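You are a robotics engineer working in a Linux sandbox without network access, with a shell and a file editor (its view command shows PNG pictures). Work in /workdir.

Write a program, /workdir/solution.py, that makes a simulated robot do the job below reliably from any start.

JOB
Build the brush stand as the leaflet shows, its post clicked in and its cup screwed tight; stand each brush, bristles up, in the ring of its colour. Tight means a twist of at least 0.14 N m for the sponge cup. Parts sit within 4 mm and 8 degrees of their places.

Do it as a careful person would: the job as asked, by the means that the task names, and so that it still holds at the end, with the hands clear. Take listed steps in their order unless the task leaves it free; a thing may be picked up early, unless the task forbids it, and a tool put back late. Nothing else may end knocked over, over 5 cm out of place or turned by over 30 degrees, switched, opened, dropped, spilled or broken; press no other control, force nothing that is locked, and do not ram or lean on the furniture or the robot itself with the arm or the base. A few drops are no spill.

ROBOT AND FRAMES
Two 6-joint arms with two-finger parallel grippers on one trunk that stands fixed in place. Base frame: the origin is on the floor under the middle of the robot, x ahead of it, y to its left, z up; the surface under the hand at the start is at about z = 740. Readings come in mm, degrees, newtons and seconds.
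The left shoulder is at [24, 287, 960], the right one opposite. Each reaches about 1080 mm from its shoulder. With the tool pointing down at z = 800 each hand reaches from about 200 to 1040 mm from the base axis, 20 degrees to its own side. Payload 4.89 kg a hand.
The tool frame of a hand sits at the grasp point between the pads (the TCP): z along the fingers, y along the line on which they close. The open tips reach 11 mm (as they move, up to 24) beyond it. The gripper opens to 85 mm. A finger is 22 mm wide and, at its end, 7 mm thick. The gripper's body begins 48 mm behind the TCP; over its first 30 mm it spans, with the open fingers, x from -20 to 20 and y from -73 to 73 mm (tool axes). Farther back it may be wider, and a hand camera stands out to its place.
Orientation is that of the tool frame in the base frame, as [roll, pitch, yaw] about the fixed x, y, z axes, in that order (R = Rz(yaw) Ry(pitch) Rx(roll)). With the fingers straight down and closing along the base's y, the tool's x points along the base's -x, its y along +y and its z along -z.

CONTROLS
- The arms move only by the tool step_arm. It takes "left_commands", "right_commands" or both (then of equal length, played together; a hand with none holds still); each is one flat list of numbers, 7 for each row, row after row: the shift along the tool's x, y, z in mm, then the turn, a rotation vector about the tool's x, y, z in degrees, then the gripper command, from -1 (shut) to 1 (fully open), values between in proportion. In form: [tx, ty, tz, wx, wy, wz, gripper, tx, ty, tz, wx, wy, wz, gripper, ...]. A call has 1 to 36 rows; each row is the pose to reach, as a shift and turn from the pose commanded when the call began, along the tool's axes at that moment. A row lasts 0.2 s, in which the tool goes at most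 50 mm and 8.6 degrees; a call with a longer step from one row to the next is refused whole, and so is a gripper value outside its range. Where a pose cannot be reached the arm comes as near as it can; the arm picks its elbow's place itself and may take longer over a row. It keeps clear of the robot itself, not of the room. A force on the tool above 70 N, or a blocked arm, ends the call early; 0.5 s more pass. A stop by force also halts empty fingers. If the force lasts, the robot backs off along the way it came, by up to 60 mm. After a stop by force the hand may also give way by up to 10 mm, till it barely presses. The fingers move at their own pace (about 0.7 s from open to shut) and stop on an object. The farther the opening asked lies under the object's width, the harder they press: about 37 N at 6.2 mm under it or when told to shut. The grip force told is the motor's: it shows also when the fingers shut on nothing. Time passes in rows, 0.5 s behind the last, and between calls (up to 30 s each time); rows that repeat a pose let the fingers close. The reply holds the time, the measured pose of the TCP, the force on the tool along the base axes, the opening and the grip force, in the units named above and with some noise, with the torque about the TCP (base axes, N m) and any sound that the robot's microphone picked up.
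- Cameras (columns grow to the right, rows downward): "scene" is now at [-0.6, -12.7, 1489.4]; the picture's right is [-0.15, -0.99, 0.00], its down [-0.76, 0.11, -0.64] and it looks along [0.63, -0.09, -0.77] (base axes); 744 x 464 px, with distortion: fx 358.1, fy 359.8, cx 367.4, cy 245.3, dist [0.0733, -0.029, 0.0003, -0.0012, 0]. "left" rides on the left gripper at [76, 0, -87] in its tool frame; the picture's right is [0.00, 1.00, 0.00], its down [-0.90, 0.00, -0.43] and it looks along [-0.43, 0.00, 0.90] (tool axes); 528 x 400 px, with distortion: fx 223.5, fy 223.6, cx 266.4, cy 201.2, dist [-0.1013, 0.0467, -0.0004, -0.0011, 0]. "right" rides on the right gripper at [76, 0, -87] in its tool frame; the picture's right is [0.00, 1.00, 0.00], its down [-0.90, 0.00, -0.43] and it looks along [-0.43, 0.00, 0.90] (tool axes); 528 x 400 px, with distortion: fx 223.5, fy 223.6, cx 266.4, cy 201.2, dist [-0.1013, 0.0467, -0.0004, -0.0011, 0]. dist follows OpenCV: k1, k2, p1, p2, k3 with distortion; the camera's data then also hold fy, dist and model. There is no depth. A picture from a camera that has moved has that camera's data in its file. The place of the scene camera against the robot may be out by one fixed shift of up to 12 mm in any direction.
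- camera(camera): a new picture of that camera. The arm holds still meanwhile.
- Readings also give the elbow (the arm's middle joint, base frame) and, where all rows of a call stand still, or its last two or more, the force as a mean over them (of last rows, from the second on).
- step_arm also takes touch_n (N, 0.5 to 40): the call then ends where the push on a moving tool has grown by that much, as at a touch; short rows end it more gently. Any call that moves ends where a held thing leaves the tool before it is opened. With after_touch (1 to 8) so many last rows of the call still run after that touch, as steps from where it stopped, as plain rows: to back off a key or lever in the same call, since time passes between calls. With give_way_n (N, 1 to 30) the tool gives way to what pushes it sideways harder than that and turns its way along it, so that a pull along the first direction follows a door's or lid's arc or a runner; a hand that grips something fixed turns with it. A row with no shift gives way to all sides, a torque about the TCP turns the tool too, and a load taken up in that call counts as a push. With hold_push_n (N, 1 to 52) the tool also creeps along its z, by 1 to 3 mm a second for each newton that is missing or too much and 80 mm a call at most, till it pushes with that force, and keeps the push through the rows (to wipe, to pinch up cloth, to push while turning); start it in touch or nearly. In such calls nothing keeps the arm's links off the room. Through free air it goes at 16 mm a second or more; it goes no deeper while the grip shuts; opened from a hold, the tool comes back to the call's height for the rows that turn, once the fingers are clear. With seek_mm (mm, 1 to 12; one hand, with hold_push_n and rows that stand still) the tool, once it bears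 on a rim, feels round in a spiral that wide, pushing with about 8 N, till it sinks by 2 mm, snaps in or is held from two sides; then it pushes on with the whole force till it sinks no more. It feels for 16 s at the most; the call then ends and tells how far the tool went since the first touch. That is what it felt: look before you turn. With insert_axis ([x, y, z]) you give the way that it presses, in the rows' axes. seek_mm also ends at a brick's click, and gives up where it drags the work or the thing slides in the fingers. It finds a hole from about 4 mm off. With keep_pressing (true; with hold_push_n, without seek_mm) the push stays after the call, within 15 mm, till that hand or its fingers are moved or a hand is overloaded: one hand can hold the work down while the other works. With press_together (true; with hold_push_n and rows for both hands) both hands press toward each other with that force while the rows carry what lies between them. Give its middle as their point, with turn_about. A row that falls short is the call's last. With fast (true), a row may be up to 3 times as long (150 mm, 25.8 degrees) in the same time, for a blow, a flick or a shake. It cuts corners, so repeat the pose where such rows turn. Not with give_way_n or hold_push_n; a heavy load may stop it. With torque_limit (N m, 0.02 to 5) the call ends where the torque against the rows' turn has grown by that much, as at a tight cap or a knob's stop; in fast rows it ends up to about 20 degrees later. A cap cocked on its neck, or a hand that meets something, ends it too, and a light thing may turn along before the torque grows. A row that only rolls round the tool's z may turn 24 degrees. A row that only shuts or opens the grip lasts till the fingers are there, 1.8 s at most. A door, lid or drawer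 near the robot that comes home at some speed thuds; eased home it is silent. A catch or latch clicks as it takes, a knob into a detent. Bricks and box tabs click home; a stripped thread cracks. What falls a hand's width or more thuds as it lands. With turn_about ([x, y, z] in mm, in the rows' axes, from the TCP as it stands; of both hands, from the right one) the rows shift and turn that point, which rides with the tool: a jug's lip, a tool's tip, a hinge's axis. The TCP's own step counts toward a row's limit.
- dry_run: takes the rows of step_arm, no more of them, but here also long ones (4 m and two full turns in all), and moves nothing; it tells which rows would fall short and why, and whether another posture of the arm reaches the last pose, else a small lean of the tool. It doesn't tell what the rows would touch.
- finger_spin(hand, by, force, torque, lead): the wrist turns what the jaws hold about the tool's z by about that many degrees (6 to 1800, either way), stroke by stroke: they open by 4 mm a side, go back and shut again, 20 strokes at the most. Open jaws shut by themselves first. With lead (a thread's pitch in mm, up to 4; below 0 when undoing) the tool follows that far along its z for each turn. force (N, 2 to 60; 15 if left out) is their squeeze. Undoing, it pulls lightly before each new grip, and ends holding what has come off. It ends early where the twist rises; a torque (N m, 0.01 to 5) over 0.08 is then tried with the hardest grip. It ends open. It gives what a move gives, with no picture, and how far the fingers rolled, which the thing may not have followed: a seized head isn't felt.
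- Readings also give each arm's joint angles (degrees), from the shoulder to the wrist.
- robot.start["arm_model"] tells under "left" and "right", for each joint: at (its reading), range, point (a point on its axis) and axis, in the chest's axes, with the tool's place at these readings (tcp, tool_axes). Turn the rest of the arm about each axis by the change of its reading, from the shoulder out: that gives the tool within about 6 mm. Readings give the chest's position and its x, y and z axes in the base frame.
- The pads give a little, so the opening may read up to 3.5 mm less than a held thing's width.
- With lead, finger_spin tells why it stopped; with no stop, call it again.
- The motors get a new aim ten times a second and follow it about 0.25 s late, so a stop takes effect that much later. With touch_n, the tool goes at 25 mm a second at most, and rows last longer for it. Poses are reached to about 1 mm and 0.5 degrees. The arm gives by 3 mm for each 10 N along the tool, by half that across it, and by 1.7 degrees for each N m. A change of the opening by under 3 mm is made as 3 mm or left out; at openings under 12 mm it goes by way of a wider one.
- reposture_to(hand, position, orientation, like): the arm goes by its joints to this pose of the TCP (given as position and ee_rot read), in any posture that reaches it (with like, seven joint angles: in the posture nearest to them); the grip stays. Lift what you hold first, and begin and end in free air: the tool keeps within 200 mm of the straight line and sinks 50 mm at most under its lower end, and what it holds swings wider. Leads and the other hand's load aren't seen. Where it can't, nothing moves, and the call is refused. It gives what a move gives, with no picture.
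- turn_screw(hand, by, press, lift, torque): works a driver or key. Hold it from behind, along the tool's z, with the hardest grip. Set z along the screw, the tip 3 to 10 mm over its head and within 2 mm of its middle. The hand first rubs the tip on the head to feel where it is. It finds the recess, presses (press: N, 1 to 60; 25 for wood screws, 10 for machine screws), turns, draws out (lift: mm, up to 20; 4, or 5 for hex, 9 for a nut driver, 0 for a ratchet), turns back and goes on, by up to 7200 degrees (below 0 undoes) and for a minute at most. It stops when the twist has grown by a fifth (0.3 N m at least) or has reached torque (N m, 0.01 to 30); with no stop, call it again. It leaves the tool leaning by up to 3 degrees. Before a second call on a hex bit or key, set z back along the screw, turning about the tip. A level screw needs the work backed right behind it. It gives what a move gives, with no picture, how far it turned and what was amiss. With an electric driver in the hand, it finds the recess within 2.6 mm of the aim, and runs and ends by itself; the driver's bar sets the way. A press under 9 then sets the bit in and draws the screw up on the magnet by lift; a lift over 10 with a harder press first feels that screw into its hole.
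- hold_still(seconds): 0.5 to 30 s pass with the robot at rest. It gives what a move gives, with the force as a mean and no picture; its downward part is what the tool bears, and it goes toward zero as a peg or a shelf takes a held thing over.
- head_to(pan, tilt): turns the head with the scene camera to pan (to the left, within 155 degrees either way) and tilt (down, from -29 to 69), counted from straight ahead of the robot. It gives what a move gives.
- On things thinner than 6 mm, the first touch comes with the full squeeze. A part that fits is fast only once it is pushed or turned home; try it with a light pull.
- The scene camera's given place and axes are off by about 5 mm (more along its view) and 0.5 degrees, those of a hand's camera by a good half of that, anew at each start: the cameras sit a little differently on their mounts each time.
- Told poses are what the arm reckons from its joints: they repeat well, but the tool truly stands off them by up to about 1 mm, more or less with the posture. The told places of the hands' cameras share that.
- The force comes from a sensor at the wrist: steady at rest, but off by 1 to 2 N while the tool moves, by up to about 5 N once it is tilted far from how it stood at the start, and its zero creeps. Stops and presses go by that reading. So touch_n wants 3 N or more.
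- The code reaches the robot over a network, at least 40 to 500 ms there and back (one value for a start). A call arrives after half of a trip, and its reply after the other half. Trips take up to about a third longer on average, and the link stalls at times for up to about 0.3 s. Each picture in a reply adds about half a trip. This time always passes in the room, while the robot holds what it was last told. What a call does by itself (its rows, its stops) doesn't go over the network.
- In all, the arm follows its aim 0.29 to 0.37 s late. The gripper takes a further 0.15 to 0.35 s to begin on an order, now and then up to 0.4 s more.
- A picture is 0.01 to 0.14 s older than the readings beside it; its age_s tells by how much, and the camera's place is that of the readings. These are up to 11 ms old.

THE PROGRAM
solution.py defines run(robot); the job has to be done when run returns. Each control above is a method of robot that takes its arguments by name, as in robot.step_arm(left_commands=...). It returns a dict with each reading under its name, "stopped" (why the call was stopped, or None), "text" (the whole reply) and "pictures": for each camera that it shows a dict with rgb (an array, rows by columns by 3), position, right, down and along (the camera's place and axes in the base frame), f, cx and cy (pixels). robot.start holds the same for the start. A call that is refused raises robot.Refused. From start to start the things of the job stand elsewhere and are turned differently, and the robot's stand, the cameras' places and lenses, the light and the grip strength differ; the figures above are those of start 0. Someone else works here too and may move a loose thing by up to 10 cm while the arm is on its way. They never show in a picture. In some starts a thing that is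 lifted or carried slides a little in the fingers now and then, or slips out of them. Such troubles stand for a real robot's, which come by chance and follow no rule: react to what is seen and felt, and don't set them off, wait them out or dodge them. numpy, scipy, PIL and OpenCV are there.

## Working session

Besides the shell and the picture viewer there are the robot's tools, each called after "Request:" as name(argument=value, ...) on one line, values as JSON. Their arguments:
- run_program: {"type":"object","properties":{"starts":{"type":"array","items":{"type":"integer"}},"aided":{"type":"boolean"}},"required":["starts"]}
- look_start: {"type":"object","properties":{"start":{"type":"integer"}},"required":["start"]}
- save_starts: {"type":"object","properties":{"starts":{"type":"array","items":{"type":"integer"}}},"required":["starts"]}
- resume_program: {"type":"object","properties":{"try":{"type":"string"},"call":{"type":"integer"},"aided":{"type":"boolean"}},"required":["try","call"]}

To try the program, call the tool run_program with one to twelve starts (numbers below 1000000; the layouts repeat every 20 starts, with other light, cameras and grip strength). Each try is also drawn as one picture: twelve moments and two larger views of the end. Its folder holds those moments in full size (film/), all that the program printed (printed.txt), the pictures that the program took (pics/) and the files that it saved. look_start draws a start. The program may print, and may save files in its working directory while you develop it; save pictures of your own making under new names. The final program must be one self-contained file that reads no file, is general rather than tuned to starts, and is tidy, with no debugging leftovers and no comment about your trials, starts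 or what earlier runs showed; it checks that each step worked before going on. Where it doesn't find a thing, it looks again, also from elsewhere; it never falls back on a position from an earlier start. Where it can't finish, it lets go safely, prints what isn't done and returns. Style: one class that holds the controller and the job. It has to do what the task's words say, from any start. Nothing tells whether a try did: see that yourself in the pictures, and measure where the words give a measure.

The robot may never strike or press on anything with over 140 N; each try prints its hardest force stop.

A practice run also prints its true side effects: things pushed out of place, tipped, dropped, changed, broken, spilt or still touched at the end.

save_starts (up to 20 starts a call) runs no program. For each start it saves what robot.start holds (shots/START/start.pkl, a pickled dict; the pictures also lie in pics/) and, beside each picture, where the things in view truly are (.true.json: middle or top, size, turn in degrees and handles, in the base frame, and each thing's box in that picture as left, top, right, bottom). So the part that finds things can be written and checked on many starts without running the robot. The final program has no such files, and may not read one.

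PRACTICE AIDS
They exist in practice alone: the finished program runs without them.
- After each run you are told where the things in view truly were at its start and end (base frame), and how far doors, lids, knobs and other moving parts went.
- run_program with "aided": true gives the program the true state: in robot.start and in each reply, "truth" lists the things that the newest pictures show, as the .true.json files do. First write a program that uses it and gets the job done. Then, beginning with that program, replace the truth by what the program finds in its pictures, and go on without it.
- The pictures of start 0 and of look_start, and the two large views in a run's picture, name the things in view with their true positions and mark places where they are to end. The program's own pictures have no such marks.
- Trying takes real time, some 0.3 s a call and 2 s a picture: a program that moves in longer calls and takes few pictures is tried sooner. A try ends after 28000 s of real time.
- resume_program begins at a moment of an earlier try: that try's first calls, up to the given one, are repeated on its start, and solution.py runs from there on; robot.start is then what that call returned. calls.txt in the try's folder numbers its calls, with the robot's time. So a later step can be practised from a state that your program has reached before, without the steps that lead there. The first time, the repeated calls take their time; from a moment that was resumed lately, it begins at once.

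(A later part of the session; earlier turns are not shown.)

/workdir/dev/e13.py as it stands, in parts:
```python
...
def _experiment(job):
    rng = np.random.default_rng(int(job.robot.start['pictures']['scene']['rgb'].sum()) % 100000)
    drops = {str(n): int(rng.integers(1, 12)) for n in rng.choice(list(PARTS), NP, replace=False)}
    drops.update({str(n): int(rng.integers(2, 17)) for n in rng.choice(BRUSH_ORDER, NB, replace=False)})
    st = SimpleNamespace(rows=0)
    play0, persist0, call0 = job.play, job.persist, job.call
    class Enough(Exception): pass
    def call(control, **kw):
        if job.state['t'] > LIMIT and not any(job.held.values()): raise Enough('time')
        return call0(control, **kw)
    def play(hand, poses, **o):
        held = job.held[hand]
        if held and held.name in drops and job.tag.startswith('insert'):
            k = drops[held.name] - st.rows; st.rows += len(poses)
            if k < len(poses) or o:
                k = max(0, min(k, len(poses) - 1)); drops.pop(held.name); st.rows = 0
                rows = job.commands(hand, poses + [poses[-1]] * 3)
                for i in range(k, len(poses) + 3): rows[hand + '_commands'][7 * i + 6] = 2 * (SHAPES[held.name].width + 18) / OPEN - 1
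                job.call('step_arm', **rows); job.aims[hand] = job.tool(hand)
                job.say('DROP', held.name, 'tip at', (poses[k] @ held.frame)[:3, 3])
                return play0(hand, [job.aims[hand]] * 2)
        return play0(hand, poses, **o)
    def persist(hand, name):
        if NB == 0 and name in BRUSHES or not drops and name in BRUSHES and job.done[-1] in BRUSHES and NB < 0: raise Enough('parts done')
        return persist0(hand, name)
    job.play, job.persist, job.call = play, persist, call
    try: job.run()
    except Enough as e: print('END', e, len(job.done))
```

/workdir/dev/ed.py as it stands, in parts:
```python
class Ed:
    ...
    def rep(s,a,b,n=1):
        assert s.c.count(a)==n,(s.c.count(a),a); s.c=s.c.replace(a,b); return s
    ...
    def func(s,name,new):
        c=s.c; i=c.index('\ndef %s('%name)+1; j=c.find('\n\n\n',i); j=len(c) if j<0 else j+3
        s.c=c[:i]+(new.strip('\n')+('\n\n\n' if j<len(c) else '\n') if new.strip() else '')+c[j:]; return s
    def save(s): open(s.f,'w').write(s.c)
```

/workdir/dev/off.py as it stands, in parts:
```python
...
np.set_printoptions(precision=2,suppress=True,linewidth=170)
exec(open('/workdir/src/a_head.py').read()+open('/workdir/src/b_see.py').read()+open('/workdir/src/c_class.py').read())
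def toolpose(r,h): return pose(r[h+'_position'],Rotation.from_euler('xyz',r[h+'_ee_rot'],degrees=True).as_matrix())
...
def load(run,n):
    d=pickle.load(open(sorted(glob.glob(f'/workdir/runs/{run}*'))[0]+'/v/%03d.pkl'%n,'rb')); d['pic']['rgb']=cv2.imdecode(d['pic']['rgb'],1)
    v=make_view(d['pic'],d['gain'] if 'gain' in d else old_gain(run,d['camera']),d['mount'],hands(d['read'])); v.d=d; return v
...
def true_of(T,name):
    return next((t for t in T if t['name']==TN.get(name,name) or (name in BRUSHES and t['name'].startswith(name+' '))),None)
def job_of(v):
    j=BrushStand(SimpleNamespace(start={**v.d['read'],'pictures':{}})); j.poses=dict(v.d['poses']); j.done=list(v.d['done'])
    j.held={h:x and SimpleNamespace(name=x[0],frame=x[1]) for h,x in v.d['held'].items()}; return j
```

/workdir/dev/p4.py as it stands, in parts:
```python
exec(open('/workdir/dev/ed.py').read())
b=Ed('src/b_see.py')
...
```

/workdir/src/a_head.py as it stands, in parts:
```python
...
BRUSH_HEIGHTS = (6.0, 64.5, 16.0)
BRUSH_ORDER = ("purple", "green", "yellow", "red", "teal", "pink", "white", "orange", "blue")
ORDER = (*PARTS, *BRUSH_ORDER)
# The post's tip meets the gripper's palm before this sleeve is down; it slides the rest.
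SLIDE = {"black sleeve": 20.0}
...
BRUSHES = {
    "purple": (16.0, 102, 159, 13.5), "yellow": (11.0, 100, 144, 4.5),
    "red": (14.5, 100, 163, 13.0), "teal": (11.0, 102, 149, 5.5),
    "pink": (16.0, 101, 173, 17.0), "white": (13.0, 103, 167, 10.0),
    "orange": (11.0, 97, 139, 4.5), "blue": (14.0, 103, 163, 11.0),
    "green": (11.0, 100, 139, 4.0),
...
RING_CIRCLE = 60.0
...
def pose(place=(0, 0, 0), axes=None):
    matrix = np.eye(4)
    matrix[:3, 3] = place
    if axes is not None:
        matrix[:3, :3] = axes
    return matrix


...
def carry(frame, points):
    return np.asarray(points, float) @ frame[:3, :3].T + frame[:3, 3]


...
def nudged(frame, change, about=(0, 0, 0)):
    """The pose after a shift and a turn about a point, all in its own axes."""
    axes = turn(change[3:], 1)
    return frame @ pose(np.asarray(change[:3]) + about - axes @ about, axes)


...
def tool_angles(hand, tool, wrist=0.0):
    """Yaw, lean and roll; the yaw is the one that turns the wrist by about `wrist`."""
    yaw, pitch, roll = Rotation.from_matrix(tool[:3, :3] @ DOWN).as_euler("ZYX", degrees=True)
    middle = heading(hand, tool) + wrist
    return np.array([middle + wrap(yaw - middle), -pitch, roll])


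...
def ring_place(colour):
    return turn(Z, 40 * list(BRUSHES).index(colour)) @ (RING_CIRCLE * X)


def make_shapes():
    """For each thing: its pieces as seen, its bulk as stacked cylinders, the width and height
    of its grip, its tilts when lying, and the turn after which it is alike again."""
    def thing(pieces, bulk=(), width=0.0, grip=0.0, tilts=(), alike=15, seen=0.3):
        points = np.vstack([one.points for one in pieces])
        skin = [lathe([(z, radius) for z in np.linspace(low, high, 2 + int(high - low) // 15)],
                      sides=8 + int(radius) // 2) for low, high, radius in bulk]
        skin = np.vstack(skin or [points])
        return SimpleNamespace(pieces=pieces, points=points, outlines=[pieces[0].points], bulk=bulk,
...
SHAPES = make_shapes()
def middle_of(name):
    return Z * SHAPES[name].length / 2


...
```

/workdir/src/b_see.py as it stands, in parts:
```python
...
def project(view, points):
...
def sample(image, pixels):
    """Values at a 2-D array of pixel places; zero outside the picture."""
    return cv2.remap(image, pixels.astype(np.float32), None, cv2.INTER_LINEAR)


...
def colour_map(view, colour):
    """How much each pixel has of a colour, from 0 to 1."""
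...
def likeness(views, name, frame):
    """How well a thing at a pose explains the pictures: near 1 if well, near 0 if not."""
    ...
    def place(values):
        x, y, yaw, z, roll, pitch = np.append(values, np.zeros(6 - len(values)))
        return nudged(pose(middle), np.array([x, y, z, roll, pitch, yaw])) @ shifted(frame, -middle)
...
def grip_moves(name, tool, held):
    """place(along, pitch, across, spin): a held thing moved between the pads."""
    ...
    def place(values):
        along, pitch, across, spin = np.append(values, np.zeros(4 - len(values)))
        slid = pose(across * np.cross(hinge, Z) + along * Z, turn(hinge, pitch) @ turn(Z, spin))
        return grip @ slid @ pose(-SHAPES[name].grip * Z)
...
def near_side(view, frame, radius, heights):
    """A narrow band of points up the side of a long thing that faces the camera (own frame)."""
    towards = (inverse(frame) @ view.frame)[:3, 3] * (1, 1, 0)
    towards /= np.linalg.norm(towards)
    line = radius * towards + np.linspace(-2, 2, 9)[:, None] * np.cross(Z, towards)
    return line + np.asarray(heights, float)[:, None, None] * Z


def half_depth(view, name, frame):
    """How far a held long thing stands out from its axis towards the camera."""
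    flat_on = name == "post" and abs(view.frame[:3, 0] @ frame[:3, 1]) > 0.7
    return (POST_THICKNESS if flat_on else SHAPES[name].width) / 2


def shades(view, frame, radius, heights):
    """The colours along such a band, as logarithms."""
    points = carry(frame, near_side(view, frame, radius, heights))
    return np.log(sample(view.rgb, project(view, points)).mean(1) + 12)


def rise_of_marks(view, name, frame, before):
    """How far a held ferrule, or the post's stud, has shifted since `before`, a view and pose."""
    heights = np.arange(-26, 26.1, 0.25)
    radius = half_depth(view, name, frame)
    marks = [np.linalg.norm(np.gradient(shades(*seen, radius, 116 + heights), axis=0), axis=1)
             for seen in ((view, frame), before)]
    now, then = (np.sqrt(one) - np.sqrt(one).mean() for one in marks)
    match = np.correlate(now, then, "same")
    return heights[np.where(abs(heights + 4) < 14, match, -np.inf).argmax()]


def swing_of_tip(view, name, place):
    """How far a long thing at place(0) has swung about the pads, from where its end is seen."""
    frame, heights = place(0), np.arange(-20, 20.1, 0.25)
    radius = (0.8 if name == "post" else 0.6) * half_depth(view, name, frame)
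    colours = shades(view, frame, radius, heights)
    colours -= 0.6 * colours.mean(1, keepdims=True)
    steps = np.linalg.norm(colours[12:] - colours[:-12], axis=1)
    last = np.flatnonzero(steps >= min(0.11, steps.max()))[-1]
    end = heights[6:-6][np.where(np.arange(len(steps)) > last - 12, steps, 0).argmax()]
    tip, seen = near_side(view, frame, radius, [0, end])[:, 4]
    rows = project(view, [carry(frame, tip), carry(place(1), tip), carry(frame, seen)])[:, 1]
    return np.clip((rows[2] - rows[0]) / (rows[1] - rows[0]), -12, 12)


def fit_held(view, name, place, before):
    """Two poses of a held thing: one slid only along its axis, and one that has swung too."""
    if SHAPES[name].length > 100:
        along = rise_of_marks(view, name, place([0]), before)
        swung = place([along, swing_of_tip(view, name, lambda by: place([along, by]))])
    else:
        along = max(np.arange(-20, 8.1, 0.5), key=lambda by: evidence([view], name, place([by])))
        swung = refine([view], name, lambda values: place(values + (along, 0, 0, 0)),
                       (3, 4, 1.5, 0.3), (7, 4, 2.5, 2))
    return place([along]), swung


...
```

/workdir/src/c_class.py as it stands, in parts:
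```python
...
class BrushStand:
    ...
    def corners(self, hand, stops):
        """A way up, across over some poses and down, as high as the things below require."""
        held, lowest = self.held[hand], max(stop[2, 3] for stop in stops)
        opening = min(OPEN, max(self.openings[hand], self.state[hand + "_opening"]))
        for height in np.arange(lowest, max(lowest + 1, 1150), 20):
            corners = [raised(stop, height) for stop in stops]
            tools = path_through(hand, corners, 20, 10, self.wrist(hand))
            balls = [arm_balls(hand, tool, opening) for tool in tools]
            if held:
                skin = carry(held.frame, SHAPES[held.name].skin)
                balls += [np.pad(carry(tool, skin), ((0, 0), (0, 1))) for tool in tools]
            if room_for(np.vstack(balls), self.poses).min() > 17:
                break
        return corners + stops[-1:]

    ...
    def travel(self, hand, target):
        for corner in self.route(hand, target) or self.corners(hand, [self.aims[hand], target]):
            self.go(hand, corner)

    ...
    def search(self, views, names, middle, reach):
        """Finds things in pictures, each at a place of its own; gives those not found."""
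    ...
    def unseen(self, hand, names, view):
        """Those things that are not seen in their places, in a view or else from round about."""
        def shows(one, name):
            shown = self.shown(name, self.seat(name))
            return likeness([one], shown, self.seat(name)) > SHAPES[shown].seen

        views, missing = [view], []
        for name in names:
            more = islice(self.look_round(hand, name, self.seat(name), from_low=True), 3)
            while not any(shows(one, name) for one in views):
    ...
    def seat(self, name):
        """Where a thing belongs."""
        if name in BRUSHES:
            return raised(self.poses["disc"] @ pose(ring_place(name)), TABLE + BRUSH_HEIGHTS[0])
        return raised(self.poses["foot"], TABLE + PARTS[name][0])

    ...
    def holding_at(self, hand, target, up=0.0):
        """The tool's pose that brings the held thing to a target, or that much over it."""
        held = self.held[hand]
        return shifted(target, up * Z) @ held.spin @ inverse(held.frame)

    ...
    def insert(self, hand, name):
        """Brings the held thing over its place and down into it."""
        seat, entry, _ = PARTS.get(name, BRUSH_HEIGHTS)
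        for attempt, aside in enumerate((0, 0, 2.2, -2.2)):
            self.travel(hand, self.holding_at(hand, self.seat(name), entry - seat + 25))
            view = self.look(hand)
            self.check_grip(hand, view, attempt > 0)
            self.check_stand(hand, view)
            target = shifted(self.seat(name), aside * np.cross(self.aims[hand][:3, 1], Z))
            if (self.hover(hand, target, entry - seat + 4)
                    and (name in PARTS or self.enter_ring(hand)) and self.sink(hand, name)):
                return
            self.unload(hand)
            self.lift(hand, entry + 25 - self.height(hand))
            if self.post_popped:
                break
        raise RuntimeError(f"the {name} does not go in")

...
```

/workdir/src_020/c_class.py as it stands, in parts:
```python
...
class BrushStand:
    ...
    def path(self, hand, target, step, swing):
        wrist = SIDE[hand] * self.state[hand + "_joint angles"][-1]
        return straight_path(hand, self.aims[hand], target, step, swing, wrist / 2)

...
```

View /workdir/pics/a.png

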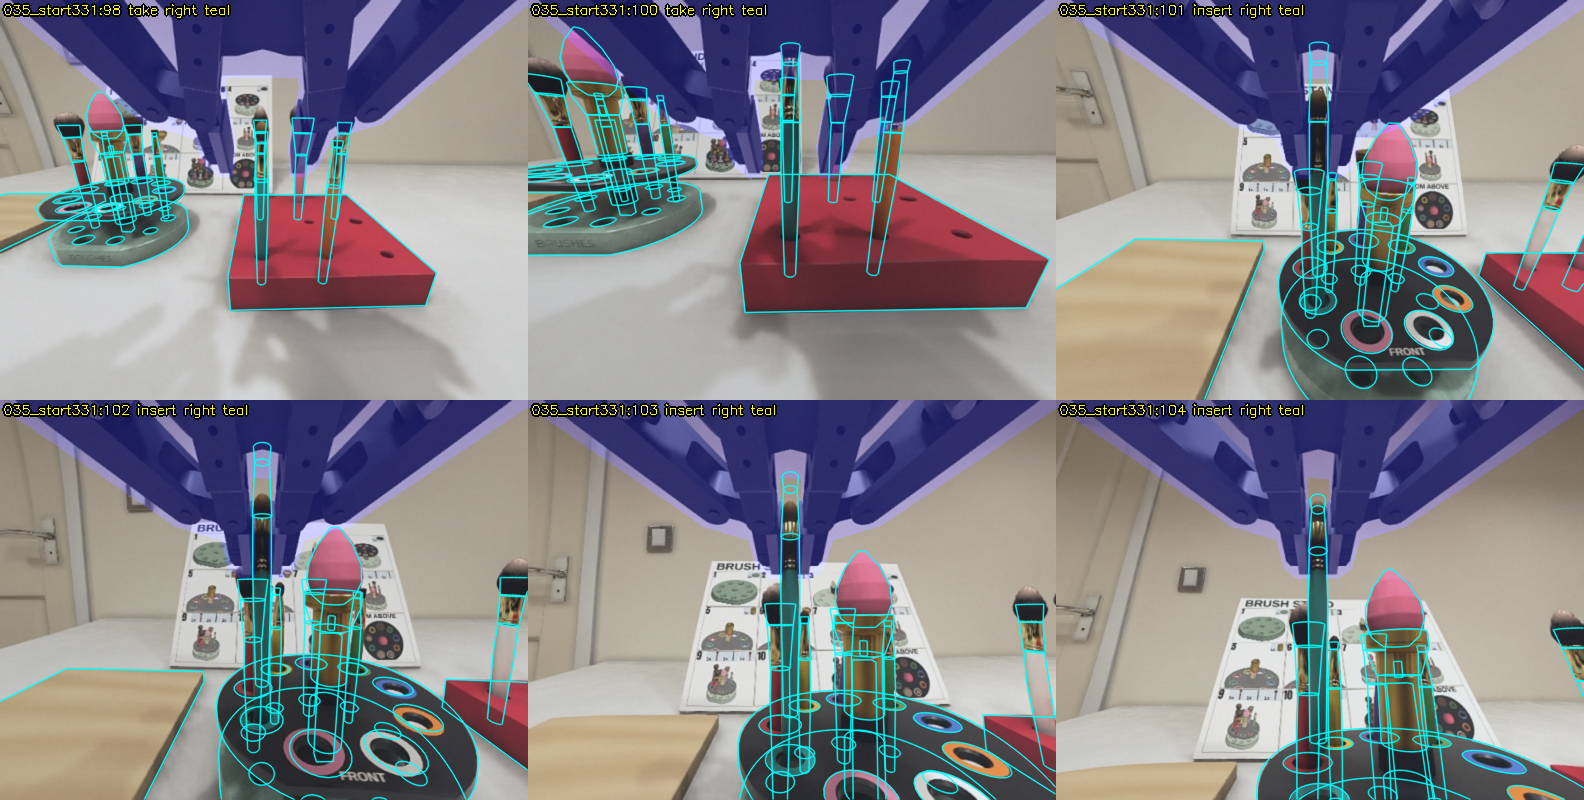

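```bash
cd /workdir && cat > dev/t46.py <<'EOF'
# collect held long things: view, before view, believed frame, true slide
import re,os
exec(open('/workdir/dev/off.py').read())
out=[]
for R in sorted(sum([glob.glob('/workdir/runs/%s_start*'%r) for r in ('021','022','023','025','029','035')],[])):
    if not os.path.exists(R+'/log.txt'): continue
    r=os.path.basename(R); last=None; name=None
    for l in open(R+'/log.txt'):
        m=re.search(r'\* view (\d+)',l)
        if m: last=int(m[1])
        m=re.search(r'> take \w+ (.*)',l)
        if m: name=m[1].strip()
        if '< take' in l: before=last; first=True
        if '> check_grip' in l and (name=='post' or name in BRUSHES) and first:
            first=False; out.append((r,name,before,last))
pickle.dump(out,open('/tmp/held.pkl','wb')); print(len(out))
rows=[]
for r,name,b,n in out:
    v,w=load(r,n),load(r,b); h=v.d['camera']
    if h=='scene' or not v.d['held'][h]: continue
    F=toolpose(v.d['read'],h)@v.d['held'][h][1]; O=w.d['poses'].get(name)
    t=true_of(v.d['truth'].values(),name)
    if t is None or O is None: continue
    e=np.array(t['centre'])-carry(F,middle_of(name))
    H=np.arange(0,190.1,0.5); col=SHAPES[name].pieces[0].colour; P=[]
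    for view,fr in ((v,F),(w,O)):
        px=project(view,carry(fr,near_side(view,fr,half_depth(view,name,fr),H)))
        P.append(np.dstack([sample(view.rgb,px),sample(colour_map(view,col),px)]))
    rows.append(dict(r=r,name=name,n=n,b=b,slide=e@F[:3,2],tilt=t['tilt'],now=P[0],then=P[1],lean=tool_angles(h,toolpose(v.d['read'],h))[1]))
pickle.dump(rows,open('/tmp/prof.pkl','wb'))
print([(x['r'],x['name'],round(x['slide'],1),x['tilt']) for x in rows if abs(x['slide'])>3.5])
EOF
python3 dev/t46.py && python3 - <<'EOF'
import pickle,numpy as np,cv2
rows=pickle.load(open('/tmp/prof.pkl','rb')); rng=np.random.default_rng(0)
sel=[x for x in rows if abs(x['slide'])>3.5]
for n in "post purple green yellow red teal pink white orange blue".split():
    c=[x for x in rows if x['name']==n]; sel+=[c[i] for i in rng.choice(len(c),3,replace=False)]
ims=[]
for x in sel:
    a=[x['then'][...,:3],x['now'][...,:3],np.repeat(x['then'][...,3:]*255,3,2)[:,3:6],np.repeat(x['now'][...,3:]*255,3,2)[:,3:6],np.full((381,4,3),(0,0,255))]
    ims.append(np.hstack(a)[::-1])
im=cv2.resize(np.hstack(ims).astype(np.uint8),None,fx=1.4,fy=2,interpolation=cv2.INTER_NEAREST)
cv2.imwrite('/workdir/pics/a.png',im[...,::-1])
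EOF
```

```text
492
[('025_start171', 'purple', np.float64(-75.6), 33), ('029_start249', 'post', np.float64(-6.4), 0), ('035_start331', 'teal', np.float64(-29.8), 1), ('035_start53', 'white', np.float64(-5.2), 1)]
```

View /workdir/pics/a.png

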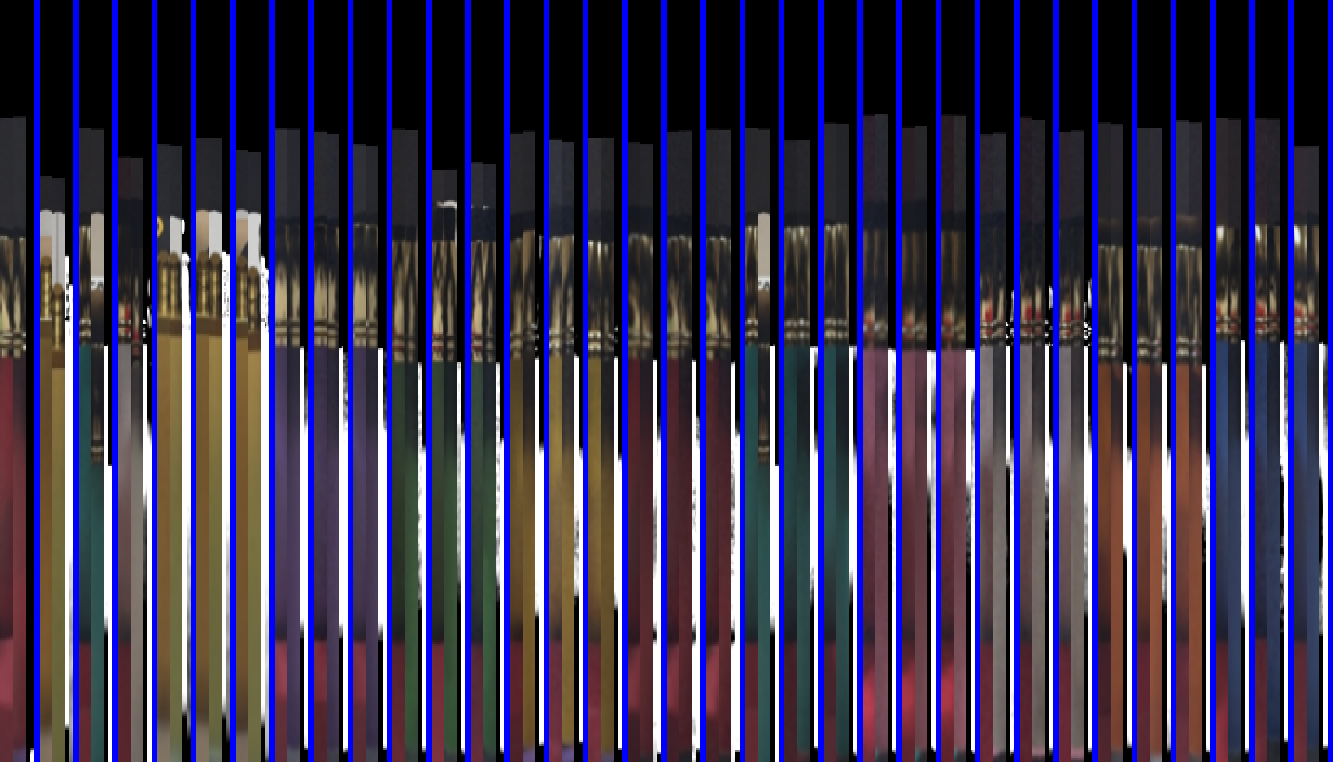

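```bash
cd /workdir && cat > /tmp/e.py <<'EOF'
import pickle,numpy as np,cv2
from scipy.ndimage import gaussian_filter1d as G
rows=pickle.load(open('/tmp/prof.pkl','rb')); H=np.arange(0,190.1,0.5)
def marks(p,pw): 
    s=np.log(p[...,:3].mean(1)+12); return (np.linalg.norm(np.gradient(s,axis=0),axis=1)**pw).astype(np.float32)
for pw in (0.5,0.33):
  for lo,hi in ((70,136),(75,125),(80,118),(75,114),(85,136)):
    E=[];M=[];real=[]
    for x in rows:
        if x['tilt']>8: continue
        now,then=marks(x['now'],pw),marks(x['then'],pw)
        d=4 if x['name']=='post' else 0
        T=then[(H>=lo+d)&(H<=hi+d)]; N=now[(H>=lo+d-45)&(H<=hi+d+10)]
        m=cv2.matchTemplate(N[None],T[None],cv2.TM_CCOEFF_NORMED)[0]; sh=np.arange(len(m))*0.5-45
        b=sh[m.argmax()]; E.append(b-x['slide']); M.append(m.max()-m[abs(sh-x['slide'])>7].max())
        if abs(x['slide'])>3.5: real.append((round(x['slide']),b,round(float(M[-1]),2)))
    E=np.array(E); print(pw,lo,hi,'n',len(E),'bad',(abs(E)>3).sum(),'sd %.2f'%E[abs(E)<3].std(),'margin',np.percentile(M,[0,1,5,50]).round(2),real)
EOF
python3 /tmp/e.py
```

```text
0.5 70 136 n 491 bad 25 sd 0.63 margin [0.   0.   0.01 0.26] [(-6, np.float64(-7.0), 0.03), (-30, np.float64(-29.0), 0.59), (-5, np.float64(-4.5), 0.29)]
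0.5 75 125 n 491 bad 127 sd 0.84 margin [0.   0.   0.   0.14] [(-6, np.float64(-7.0), 0.28), (-30, np.float64(-30.5), 0.59), (-5, np.float64(-29.0), 0.0)]
0.5 80 118 n 491 bad 133 sd 0.89 margin [0.  0.  0.  0.1] [(-6, np.float64(-12.0), 0.29), (-30, np.float64(-29.0), 0.27), (-5, np.float64(-28.0), 0.0)]
0.5 75 114 n 491 bad 161 sd 0.82 margin [0.   0.   0.   0.09] [(-6, np.float64(-12.0), 0.24), (-30, np.float64(-29.0), 0.2), (-5, np.float64(-28.0), 0.0)]
0.5 85 136 n 491 bad 16 sd 0.66 margin [0.   0.   0.04 0.33] [(-6, np.float64(-39.5), 0.0), (-30, np.float64(-29.0), 0.52), (-5, np.float64(-4.5), 0.36)]
0.33 70 136 n 491 bad 41 sd 0.61 margin [0.  0.  0.  0.2] [(-6, np.float64(-7.0), 0.16), (-30, np.float64(-29.0), 0.46), (-5, np.float64(-5.0), 0.15)]
0.33 75 125 n 491 bad 154 sd 0.80 margin [0.   0.   0.   0.12] [(-6, np.float64(-7.0), 0.25), (-30, np.float64(-30.5), 0.5), (-5, np.float64(-29.5), 0.0)]
0.33 80 118 n 491 bad 151 sd 0.84 margin [0.   0.   0.   0.09] [(-6, np.float64(-12.0), 0.22), (-30, np.float64(-30.5), 0.22), (-5, np.float64(-28.0), 0.0)]
0.33 75 114 n 491 bad 175 sd 0.81 margin [0.   0.   0.   0.08] [(-6, np.float64(-7.5), 0.22), (-30, np.float64(-29.0), 0.19), (-5, np.float64(-28.0), 0.0)]
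0.33 85 136 n 491 bad 21 sd 0.62 margin [0.   0.   0.02 0.29] [(-6, np.float64(-7.0), 0.13), (-30, np.float64(-29.0), 0.54), (-5, np.float64(-5.0), 0.21)]
```

```bash
cd /workdir && cat > /tmp/e.py <<'EOF'
import pickle,numpy as np,cv2
from scipy.ndimage import gaussian_filter1d as G
rows=pickle.load(open('/tmp/prof.pkl','rb')); H=np.arange(0,190.1,0.5)
def marks(p,pw,off): 
    s=np.log(p[...,:3].mean(1)+off); return (np.linalg.norm(np.gradient(s,axis=0),axis=1)**pw).astype(np.float32)
for pw,off in ((0.5,12),(0.75,12),(1,12)):
  for lo,hi in ((50,142),(60,136),(70,136),(70,142),(90,142)):
    E=[];M=[];real=[];bad=[]
    for x in rows:
        if x['tilt']>8: continue
        now,then=marks(x['now'],pw,off),marks(x['then'],pw,off)
        k=(H>=lo)&(H<=hi); a,b=now[k],then[k]
        m=np.correlate(a-a.mean(),b-b.mean(),'same'); sh=(np.arange(len(m))-len(m)//2)*0.5
        m=m/np.linalg.norm(a-a.mean())/np.linalg.norm(b-b.mean()); ok=(sh>-42)&(sh<10); m,sh=m[ok],sh[ok]
        b=sh[m.argmax()]; E.append(b-x['slide']); M.append(m[abs(sh-x['slide'])<=3].max()-m[abs(sh-x['slide'])>7].max())
        if abs(E[-1])>3: bad.append((x['name'],float(b)))
        if abs(x['slide'])>3.5: real.append((round(x['slide']),float(b),round(float(M[-1]),2)))
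    E=np.array(E); print(pw,lo,hi,'bad',(abs(E)>3).sum(),'sd %.2f'%E[abs(E)<3].std(),'margin',np.percentile(M,[0,1,5,50]).round(2),real,bad[:5])
EOF
python3 /tmp/e.py
```

```text
0.5 50 142 bad 2 sd 0.59 margin [0.02 0.17 0.25 0.45] [(-6, -7.0, 0.17), (-30, -29.0, 0.35), (-5, -4.5, 0.35)] [('purple', 2.0), ('white', 3.0)]
0.5 60 136 bad 7 sd 0.65 margin [0.01 0.14 0.23 0.46] [(-6, -7.0, 0.31), (-30, -29.0, 0.46), (-5, -4.5, 0.4)] [('post', -4.5), ('green', -2.5), ('purple', 2.0), ('white', 3.0), ('post', -8.0)]
0.5 70 136 bad 7 sd 0.65 margin [0.01 0.15 0.26 0.51] [(-6, -7.0, 0.35), (-30, -29.0, 0.39), (-5, -4.5, 0.43)] [('post', -4.5), ('green', -2.5), ('purple', 2.0), ('white', 3.0), ('post', -8.0)]
0.5 70 142 bad 2 sd 0.59 margin [0.03 0.2  0.29 0.52] [(-6, -7.0, 0.21), (-30, -29.0, 0.33), (-5, -4.5, 0.42)] [('purple', 2.0), ('white', 3.0)]Traceback (most recent call last):
  File "/tmp/e.py", line 15, in <module>
    b=sh[m.argmax()]; E.append(b-x['slide']); M.append(m[abs(sh-x['slide'])<=3].max()-m[abs(sh-x['slide'])>7].max())
                                                       ~~~~~~~~~~~~~~~~~~~~~~~~~~~~^^
    return umr_maximum(a, axis, None, out, keepdims, initial, where)
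ValueError: zero-size array to reduction operation maximum which has no identity
```

```bash
cd /workdir && cat > /tmp/p.py <<'EOF'
exec(open('/workdir/dev/ed.py').read())
e=Ed('src/b_see.py')
e.func('rise_of_marks','''
def rise_of_marks(view, name, frame, before):
    """How far a held ferrule, or the post's stud, has shifted since `before`, a view and pose."""
    shifts = np.arange(-45, 45.1, 0.25)
    radius = half_depth(view, name, frame)
    marks = [np.linalg.norm(np.gradient(shades(*seen, radius, 97 + shifts), axis=0), axis=1)
             for seen in ((view, frame), before)]
    now, then = (np.sqrt(one) - np.sqrt(one).mean() for one in marks)
    match = np.correlate(now, then, "same")
    return shifts[np.where((shifts > -42) & (shifts < 10), match, -np.inf).argmax()]
''')
e.rep('''    if SHAPES[name].length > 100:
        along''','''    if name in LONG:
        along''')
e.save()
e=Ed('src/a_head.py')
e.rep('''# The post's tip meets''','''# Things that may slide a long way in the fingers, and how much higher they are carried for it.
LONG, SAG = ("post", *BRUSH_ORDER), 25.0
# The post's tip meets''')
e.save()
e=Ed('src/c_class.py')
e.rep('''                balls += [np.pad(carry(tool, skin), ((0, 0), (0, 1))) for tool in tools]
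''','''                balls += [np.pad(carry(tool, skin) - SAG * (held.name in LONG) * Z, ((0, 0), (0, 1)))
                          for tool in tools]
''')
e.rep('''        for attempt, aside in enumerate((0, 0, 2.2, -2.2)):
            self.travel(hand, self.holding_at(hand, self.seat(name), entry - seat + 25))
''','''        over = entry + 25 + SAG * (name in LONG)
        for attempt, aside in enumerate((0, 0, 2.2, -2.2)):
            self.travel(hand, self.holding_at(hand, self.seat(name), over - seat))
''')
e.rep('''        def shows(one, name):
            shown = self.shown(name, self.seat(name))
            return likeness([one], shown, self.seat(name)) > SHAPES[shown].seen
''','''        def shows(one, name):
            frames = [self.seat(name)]
            if name in BRUSHES:
                frames += [leaning_in_ring(name, frames[0], lean) for lean in (-5, 5)]
            shown = self.shown(name, frames[0])
            return any(likeness([one], shown, frame) > SHAPES[shown].seen for frame in frames)
''')
e.save()
e=Ed('src/a_head.py')
e.rep('''def make_shapes():''','''def leaning_in_ring(colour, seat, lean):
    """How a brush stands when the disc is turned a little against the foot."""
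    swing = lean * ring_place(colour) / RING_CIRCLE
    return nudged(seat, np.append(np.zeros(3), swing), (BRUSH_HEIGHTS[1] - BRUSH_HEIGHTS[0]) * Z)


def make_shapes():''')
e.save()
EOF
python3 /tmp/p.py; cat > dev/t47.py <<'EOF'
exec(open('/workdir/dev/off.py').read())
r='035_start331'
v,w=load(r,101),load(r,100); h='right'; T=toolpose(v.d['read'],h); F=v.d['held'][h][1]
a,b=fit_held(v,'teal',grip_moves('teal',T,F),(w,w.d['poses']['teal'])); print((a-T@F)[:3,3],(b-a)[:3,3])
import re
L=open('runs/'+r+'/log.txt').read().split('\n')[1535:1562]
for n in [int(m[1]) for l in L if (m:=re.search(r'\* view (\d+)',l))]:
    v=load(r,n); j=job_of(v); s=j.seat('purple'); print(n,[round(float(likeness([v],'purple top',leaning_in_ring('purple',s,k))),2) for k in (-5,0,5)])
EOF
python3 dev/t47.py; grep -E '!|> (install|recover|put_back|press|find |set_aside)|CORR|heard' runs/035_start385/log.txt | cut -c1-150 | head -40; grep -h CORR runs/029_*/log.txt runs/035_*/log.txt | grep -v 'teal \[' | cut -c1-140
```

```text
[  0.05  -0.11 -29.  ] [ 5.11 -0.04  0.16]
131 [-0.04, -0.03, -0.03]
132 [0.08, 0.13, 0.25]
133 [0.08, 0.16, 0.26]
134 [0.05, 0.17, 0.28]
135 [-0.02, -0.01, 0.01]
136 [0.0, -0.0, 0.0]
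  49.0  > install left post
 105.3    . step l [ 522.4 -100.   836.1] [-0.1 -0.2  0.1] F [-0.2 -0.3  0.4] g 14.0 29.7 {'touch_n': 20} stopped in row 11 (left hand): TOUCH ['heard
 117.2  > install left black sleeve
 174.0  > install left disc
 210.6   ! insert RuntimeError('the disc left the fingers')
 210.6  ! install RuntimeError('the disc left the fingers')
 210.6  > recover left disc False
 277.0  > install left disc
 347.4  > install left gold sleeve
 402.0  > install left cup
 570.5  > install left egg
 645.5  > install right purple
 691.1  > install right green
 720.1    . step r [ 562.3 -178.7 1028.4] [102.1  25.1   0.3] F [ 2.4  2.8 -0.2] g 0.0 22.9  stopped in row 13 (right hand): the held thing left the t
 720.1   ! insert RuntimeError('the green left the fingers')
 720.1  ! install RuntimeError('the green left the fingers')
 720.1  > recover right green False
 779.0   > find right green
 825.5  > install right green
 891.9  > install right yellow
 946.5  > install right red
 993.2  > install right teal
1038.2  > install right pink
1082.9  > install right white
1127.6  > install right orange
1159.5   ! insert RuntimeError('the orange left the fingers')
1159.5  ! install RuntimeError('the orange left the fingers')
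1159.5  > recover right orange False
1215.3   > find right orange
1254.0  > install right orange
1340.5  > install right blue
 751.5      CORRECTED white [0.  0.  2.5] turn 0.0 was  err [ 0.  -0.1 -0.3] yaw 95.0 tilt 0
 531.8      CORRECTED egg [ 0.  0. -4.] turn 0.0 was  err [ 0.3 -0.3  1. ] yaw -19.0 tilt 0
 849.2      CORRECTED white [-0.  -0.   2.7] turn 0.0 was  err [ 0.5 -0.7  0. ] yaw 92.0 tilt 0
 554.6      CORRECTED egg [-0. -0. -3.] turn 0.0 was  err [-0.2 -0.6  1.3] yaw -15.0 tilt 0
 249.0      CORRECTED disc [ -0.  -0. -12.] turn 0.0 was  err [ 0.3  0.2 10. ] yaw 2.0 tilt 0
 504.4      CORRECTED egg [-0.  -0.  -2.5] turn 0.0 was  err [ 1.  -0.   0.5] yaw 8.0 tilt 0
 169.2      CORRECTED black sleeve [-0. -0. -4.] turn 0.0 was  err [0.9 0.8 5.4] yaw -90.0 tilt 0
 520.6      CORRECTED egg [ 0. -0. -3.] turn 0.0 was  err [0.  0.3 1.2] yaw 227.0 tilt 0
  87.7      CORRECTED post [ 0. -0. -7.] turn 0.0 was  err [-0.5  0.2  6.4] yaw 0.0 tilt 0
 631.2      CORRECTED purple [0.  0.  2.5] turn 0.0 was  err [ 0.1  0.2 -2.7] yaw 28.0 tilt 0
 151.9      CORRECTED black sleeve [-0. -0. -5.] turn 0.0 was  err [-0.5  0.5  4.5] yaw 89.0 tilt 1
 529.5      CORRECTED egg [-0. -0. -3.] turn 0.0 was  err [ 0.5 -0.5  0.4] yaw 3.0 tilt 0
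 592.7      CORRECTED egg [-0.  0. -3.] turn 0.0 was  err [-0.6  0.   0.9] yaw 146.0 tilt 0
 531.0      CORRECTED purple [-9.  15.2  1.6] turn 12.0 was  err [ 1.3 -1.4  0.2] yaw 42.0 tilt 0
 547.9      CORRECTED purple [  8.4 -14.1   3.1] turn 11.1 was  err [ 0.3 -0.1  0.1] yaw 42.0 tilt 12
 651.2      CORRECTED yellow [  2.9 -10.8   0.7] turn 7.6 was  err [-0.1  0.7  0.3] yaw 239.0 tilt 0
 677.2      CORRECTED yellow [-2.9 11.   0.9] turn 7.7 was  err [ 0.1 -0.3 -0. ] yaw 239.0 tilt 7
 510.1      CORRECTED egg [ 0. -0. -3.] turn 0.0 was  err [-0.8  0.   1.2] yaw 1.0 tilt 1
 502.9      CORRECTED egg [-0.  -0.  -3.5] turn 0.0 was  err [ 0.4 -0.8  0.6] yaw -20.0 tilt 1
 886.1      CORRECTED white [ 0.  0. -5.] turn 0.0 was  err [ 0.2 -0.4  5.2] yaw 89.0 tilt 1
```

```bash
cd /workdir && for f in runs/02[1-9]_*/log.txt runs/035_*/log.txt; do awk -v f=$f '/> check_grip/{d=$NF} /\* view/{v=$4} /CORRECTED/{ if ($0 !~ /turn 0.0/ && d=="False") print substr(f,6,12), v, $0}' $f; done | sed 's/  */ /g' | cut -c1-150
```

```text
025_start162 91 851.1 CORRECTED purple [-3.1 10.1 2.7] turn 7.1 was err [ 1.1 -0.7 1.7] yaw 241.0 tilt 1
025_start162 148 1454.4 CORRECTED red [ 5.4 -5.1 0.1] turn 5.1 was err [-6.1 5.7 0.6] yaw 6.0 tilt 1
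035_start331 101 837.6 CORRECTED teal [-17.7 0.1 5.3] turn 12.0 was err [ 0.5 -0.3 29.8] yaw 0.0 tilt 1
035_start331 107 977.9 CORRECTED teal [10.7 -0.7 -2.1] turn 7.3 was err [-4.7 -0.8 -0.6] yaw -3.0 tilt 2
035_start352 66 531.0 CORRECTED purple [-9. 15.2 1.6] turn 12.0 was err [ 1.3 -1.4 0.2] yaw 42.0 tilt 0
035_start352 77 651.2 CORRECTED yellow [ 2.9 -10.8 0.7] turn 7.6 was err [-0.1 0.7 0.3] yaw 239.0 tilt 0
035_start352 88 763.1 CORRECTED teal [10.8 -0.1 0.4] turn 7.3 was err [-0. 0.1 -0.1] yaw 11.0 tilt 0
```

```bash
cd /workdir && cat > dev/t48.py <<'EOF'
exec(open('/workdir/dev/off.py').read())
rows=pickle.load(open('/tmp/prof.pkl','rb')); out=[]
for x in rows:
    if x['tilt']>2: continue
    v=load(x['r'],x['n']); h=v.d['camera']; T=toolpose(v.d['read'],h); F=v.d['held'][h][1]; name=x['name']
    t=true_of(v.d['truth'].values(),name)
    if np.linalg.norm((carry(T@F,middle_of(name))-t['centre'])[:2])>2.5: continue
    pl=grip_moves(name,T,F); place=lambda by: pl([x['slide'] if abs(x['slide'])>3.5 else 0,by]); fr=place(0)
    H=np.arange(-24,30.1,0.25); rad=(0.8 if name=='post' else 0.6)*half_depth(v,name,fr)
    px=project(v,carry(fr,near_side(v,fr,rad,H)))
    out.append(dict(r=x['r'],n=x['n'],name=name,img=sample(v.rgb,px),sw=swing_of_tip(v,name,place)))
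pickle.dump(out,open('/tmp/tips.pkl','wb'))
S=np.array([o['sw'] for o in out]); print(len(S),np.percentile(S,[0,1,5,25,50,75,95,99,100]))
bad=[o for o in out if abs(o['sw'])>3.2]; print([(o['r'][4:],o['name'],round(float(o['sw']),1)) for o in bad])
im=np.hstack([np.hstack([o['img'][::-1],np.full((217,2,3),(0,0,255))]) for o in bad])
cv2.imwrite('pics/a.png',cv2.resize(np.clip(im*1.5,0,255).astype(np.uint8),None,fx=4,fy=2,interpolation=0)[...,::-1])
EOF
python3 dev/t48.py
```

```text
481 [-12.    -2.58  -1.31  -0.63   0.     0.44   1.31   2.37   4.42]
[('start162', 'purple', 3.8), ('start162', 'purple', 3.6), ('start163', 'purple', 3.3), ('start172', 'purple', 4.4), ('start249', 'purple', -3.3), ('start331', 'teal', -3.9), ('start352', 'purple', -12.0), ('start352', 'yellow', -7.6), ('start352', 'teal', -7.1)]
```

View /workdir/pics/a.png

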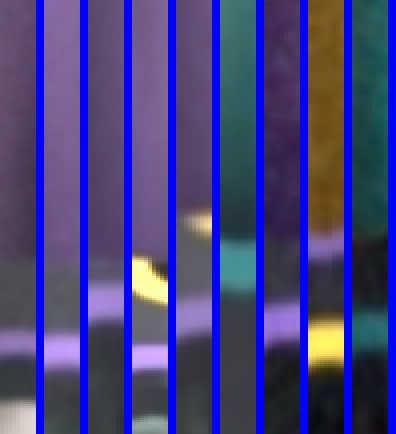

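```bash
cd /workdir && cat > /tmp/e.py <<'EOF'
import pickle,numpy as np
from scipy.ndimage import gaussian_filter
O=pickle.load(open('/tmp/tips.pkl','rb')); H=np.arange(-24,30.1,0.25); k=(H>=-20)&(H<=20); h=H[k]
for sg,a,b in ((0,.11,0),(0,.08,2),(0,.07,3),(3,.07,2),(3,.06,3),(4,.08,2),(0,.05,4)):
    E=[]
    for o in O:
        c=np.log(o['img'].mean(1)+12)[k]; c=gaussian_filter(c,(sg,0)); c-=0.6*c.mean(1,keepdims=True)
        st=np.linalg.norm(c[12:]-c[:-12],axis=1); thr=a+b*np.percentile(st,25)
        last=np.flatnonzero(st>=min(thr,st.max()))[-1]
        E.append(h[6:-6][np.where(np.arange(len(st))>last-12,st,0).argmax()])
    E=np.array(E); print(sg,a,b,np.percentile(E,[0,1,5,50,95,99,100]),(abs(E)>3).sum(),(abs(E)>5).sum())
EOF
python3 /tmp/e.py
```

```text
0 0.11 0 [-5.25 -3.55 -1.75  0.    1.75  3.75 14.  ] 16 5
0 0.08 2 [-5.25 -3.3  -1.75  0.    1.75  2.5   3.75] 12 1
0 0.07 3 [-9.75 -4.1  -2.    0.    1.75  2.5   3.75] 15 4
3 0.07 2 [-4.25 -3.05 -1.75  0.    1.75  2.75  3.75] 7 0
3 0.06 3 [-10.    -3.55  -2.     0.     1.75   2.75   3.75] 11 2
4 0.08 2 [-10.75  -4.3   -2.25   0.     1.75   2.75   4.  ] 14 2
0 0.05 4 [-9.75 -3.3  -1.75  0.    1.75  2.5   3.75] 12 2
```

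```bash
cd /workdir && cat > /tmp/p.py <<'EOF'
exec(open('/workdir/dev/ed.py').read())
e=Ed('src/b_see.py')
e.rep('''    colours = shades(view, frame, radius, heights)
''','''    colours = gaussian_filter(shades(view, frame, radius, heights), (3, 0))
''')
e.rep('''    last = np.flatnonzero(steps >= min(0.11, steps.max()))[-1]
''','''    last = np.flatnonzero(steps >= min(0.07 + 2 * np.percentile(steps, 25), steps.max()))[-1]
''')
e.save()
EOF
python3 /tmp/p.py; sed -e "s/^NP, NB, LIMIT = .*/NP, NB, LIMIT = 1, 1, 2600/" -e "s/    st = SimpleNamespace(rows=0)/    st = SimpleNamespace(rows=0)\n    drops = {'post': int(rng.integers(1, 9)), **{k: v for k, v in drops.items() if k in BRUSHES}}/" dev/e13.py > dev/e15.py; ./build.sh dev e15
```

```text
1963 solution.py
```

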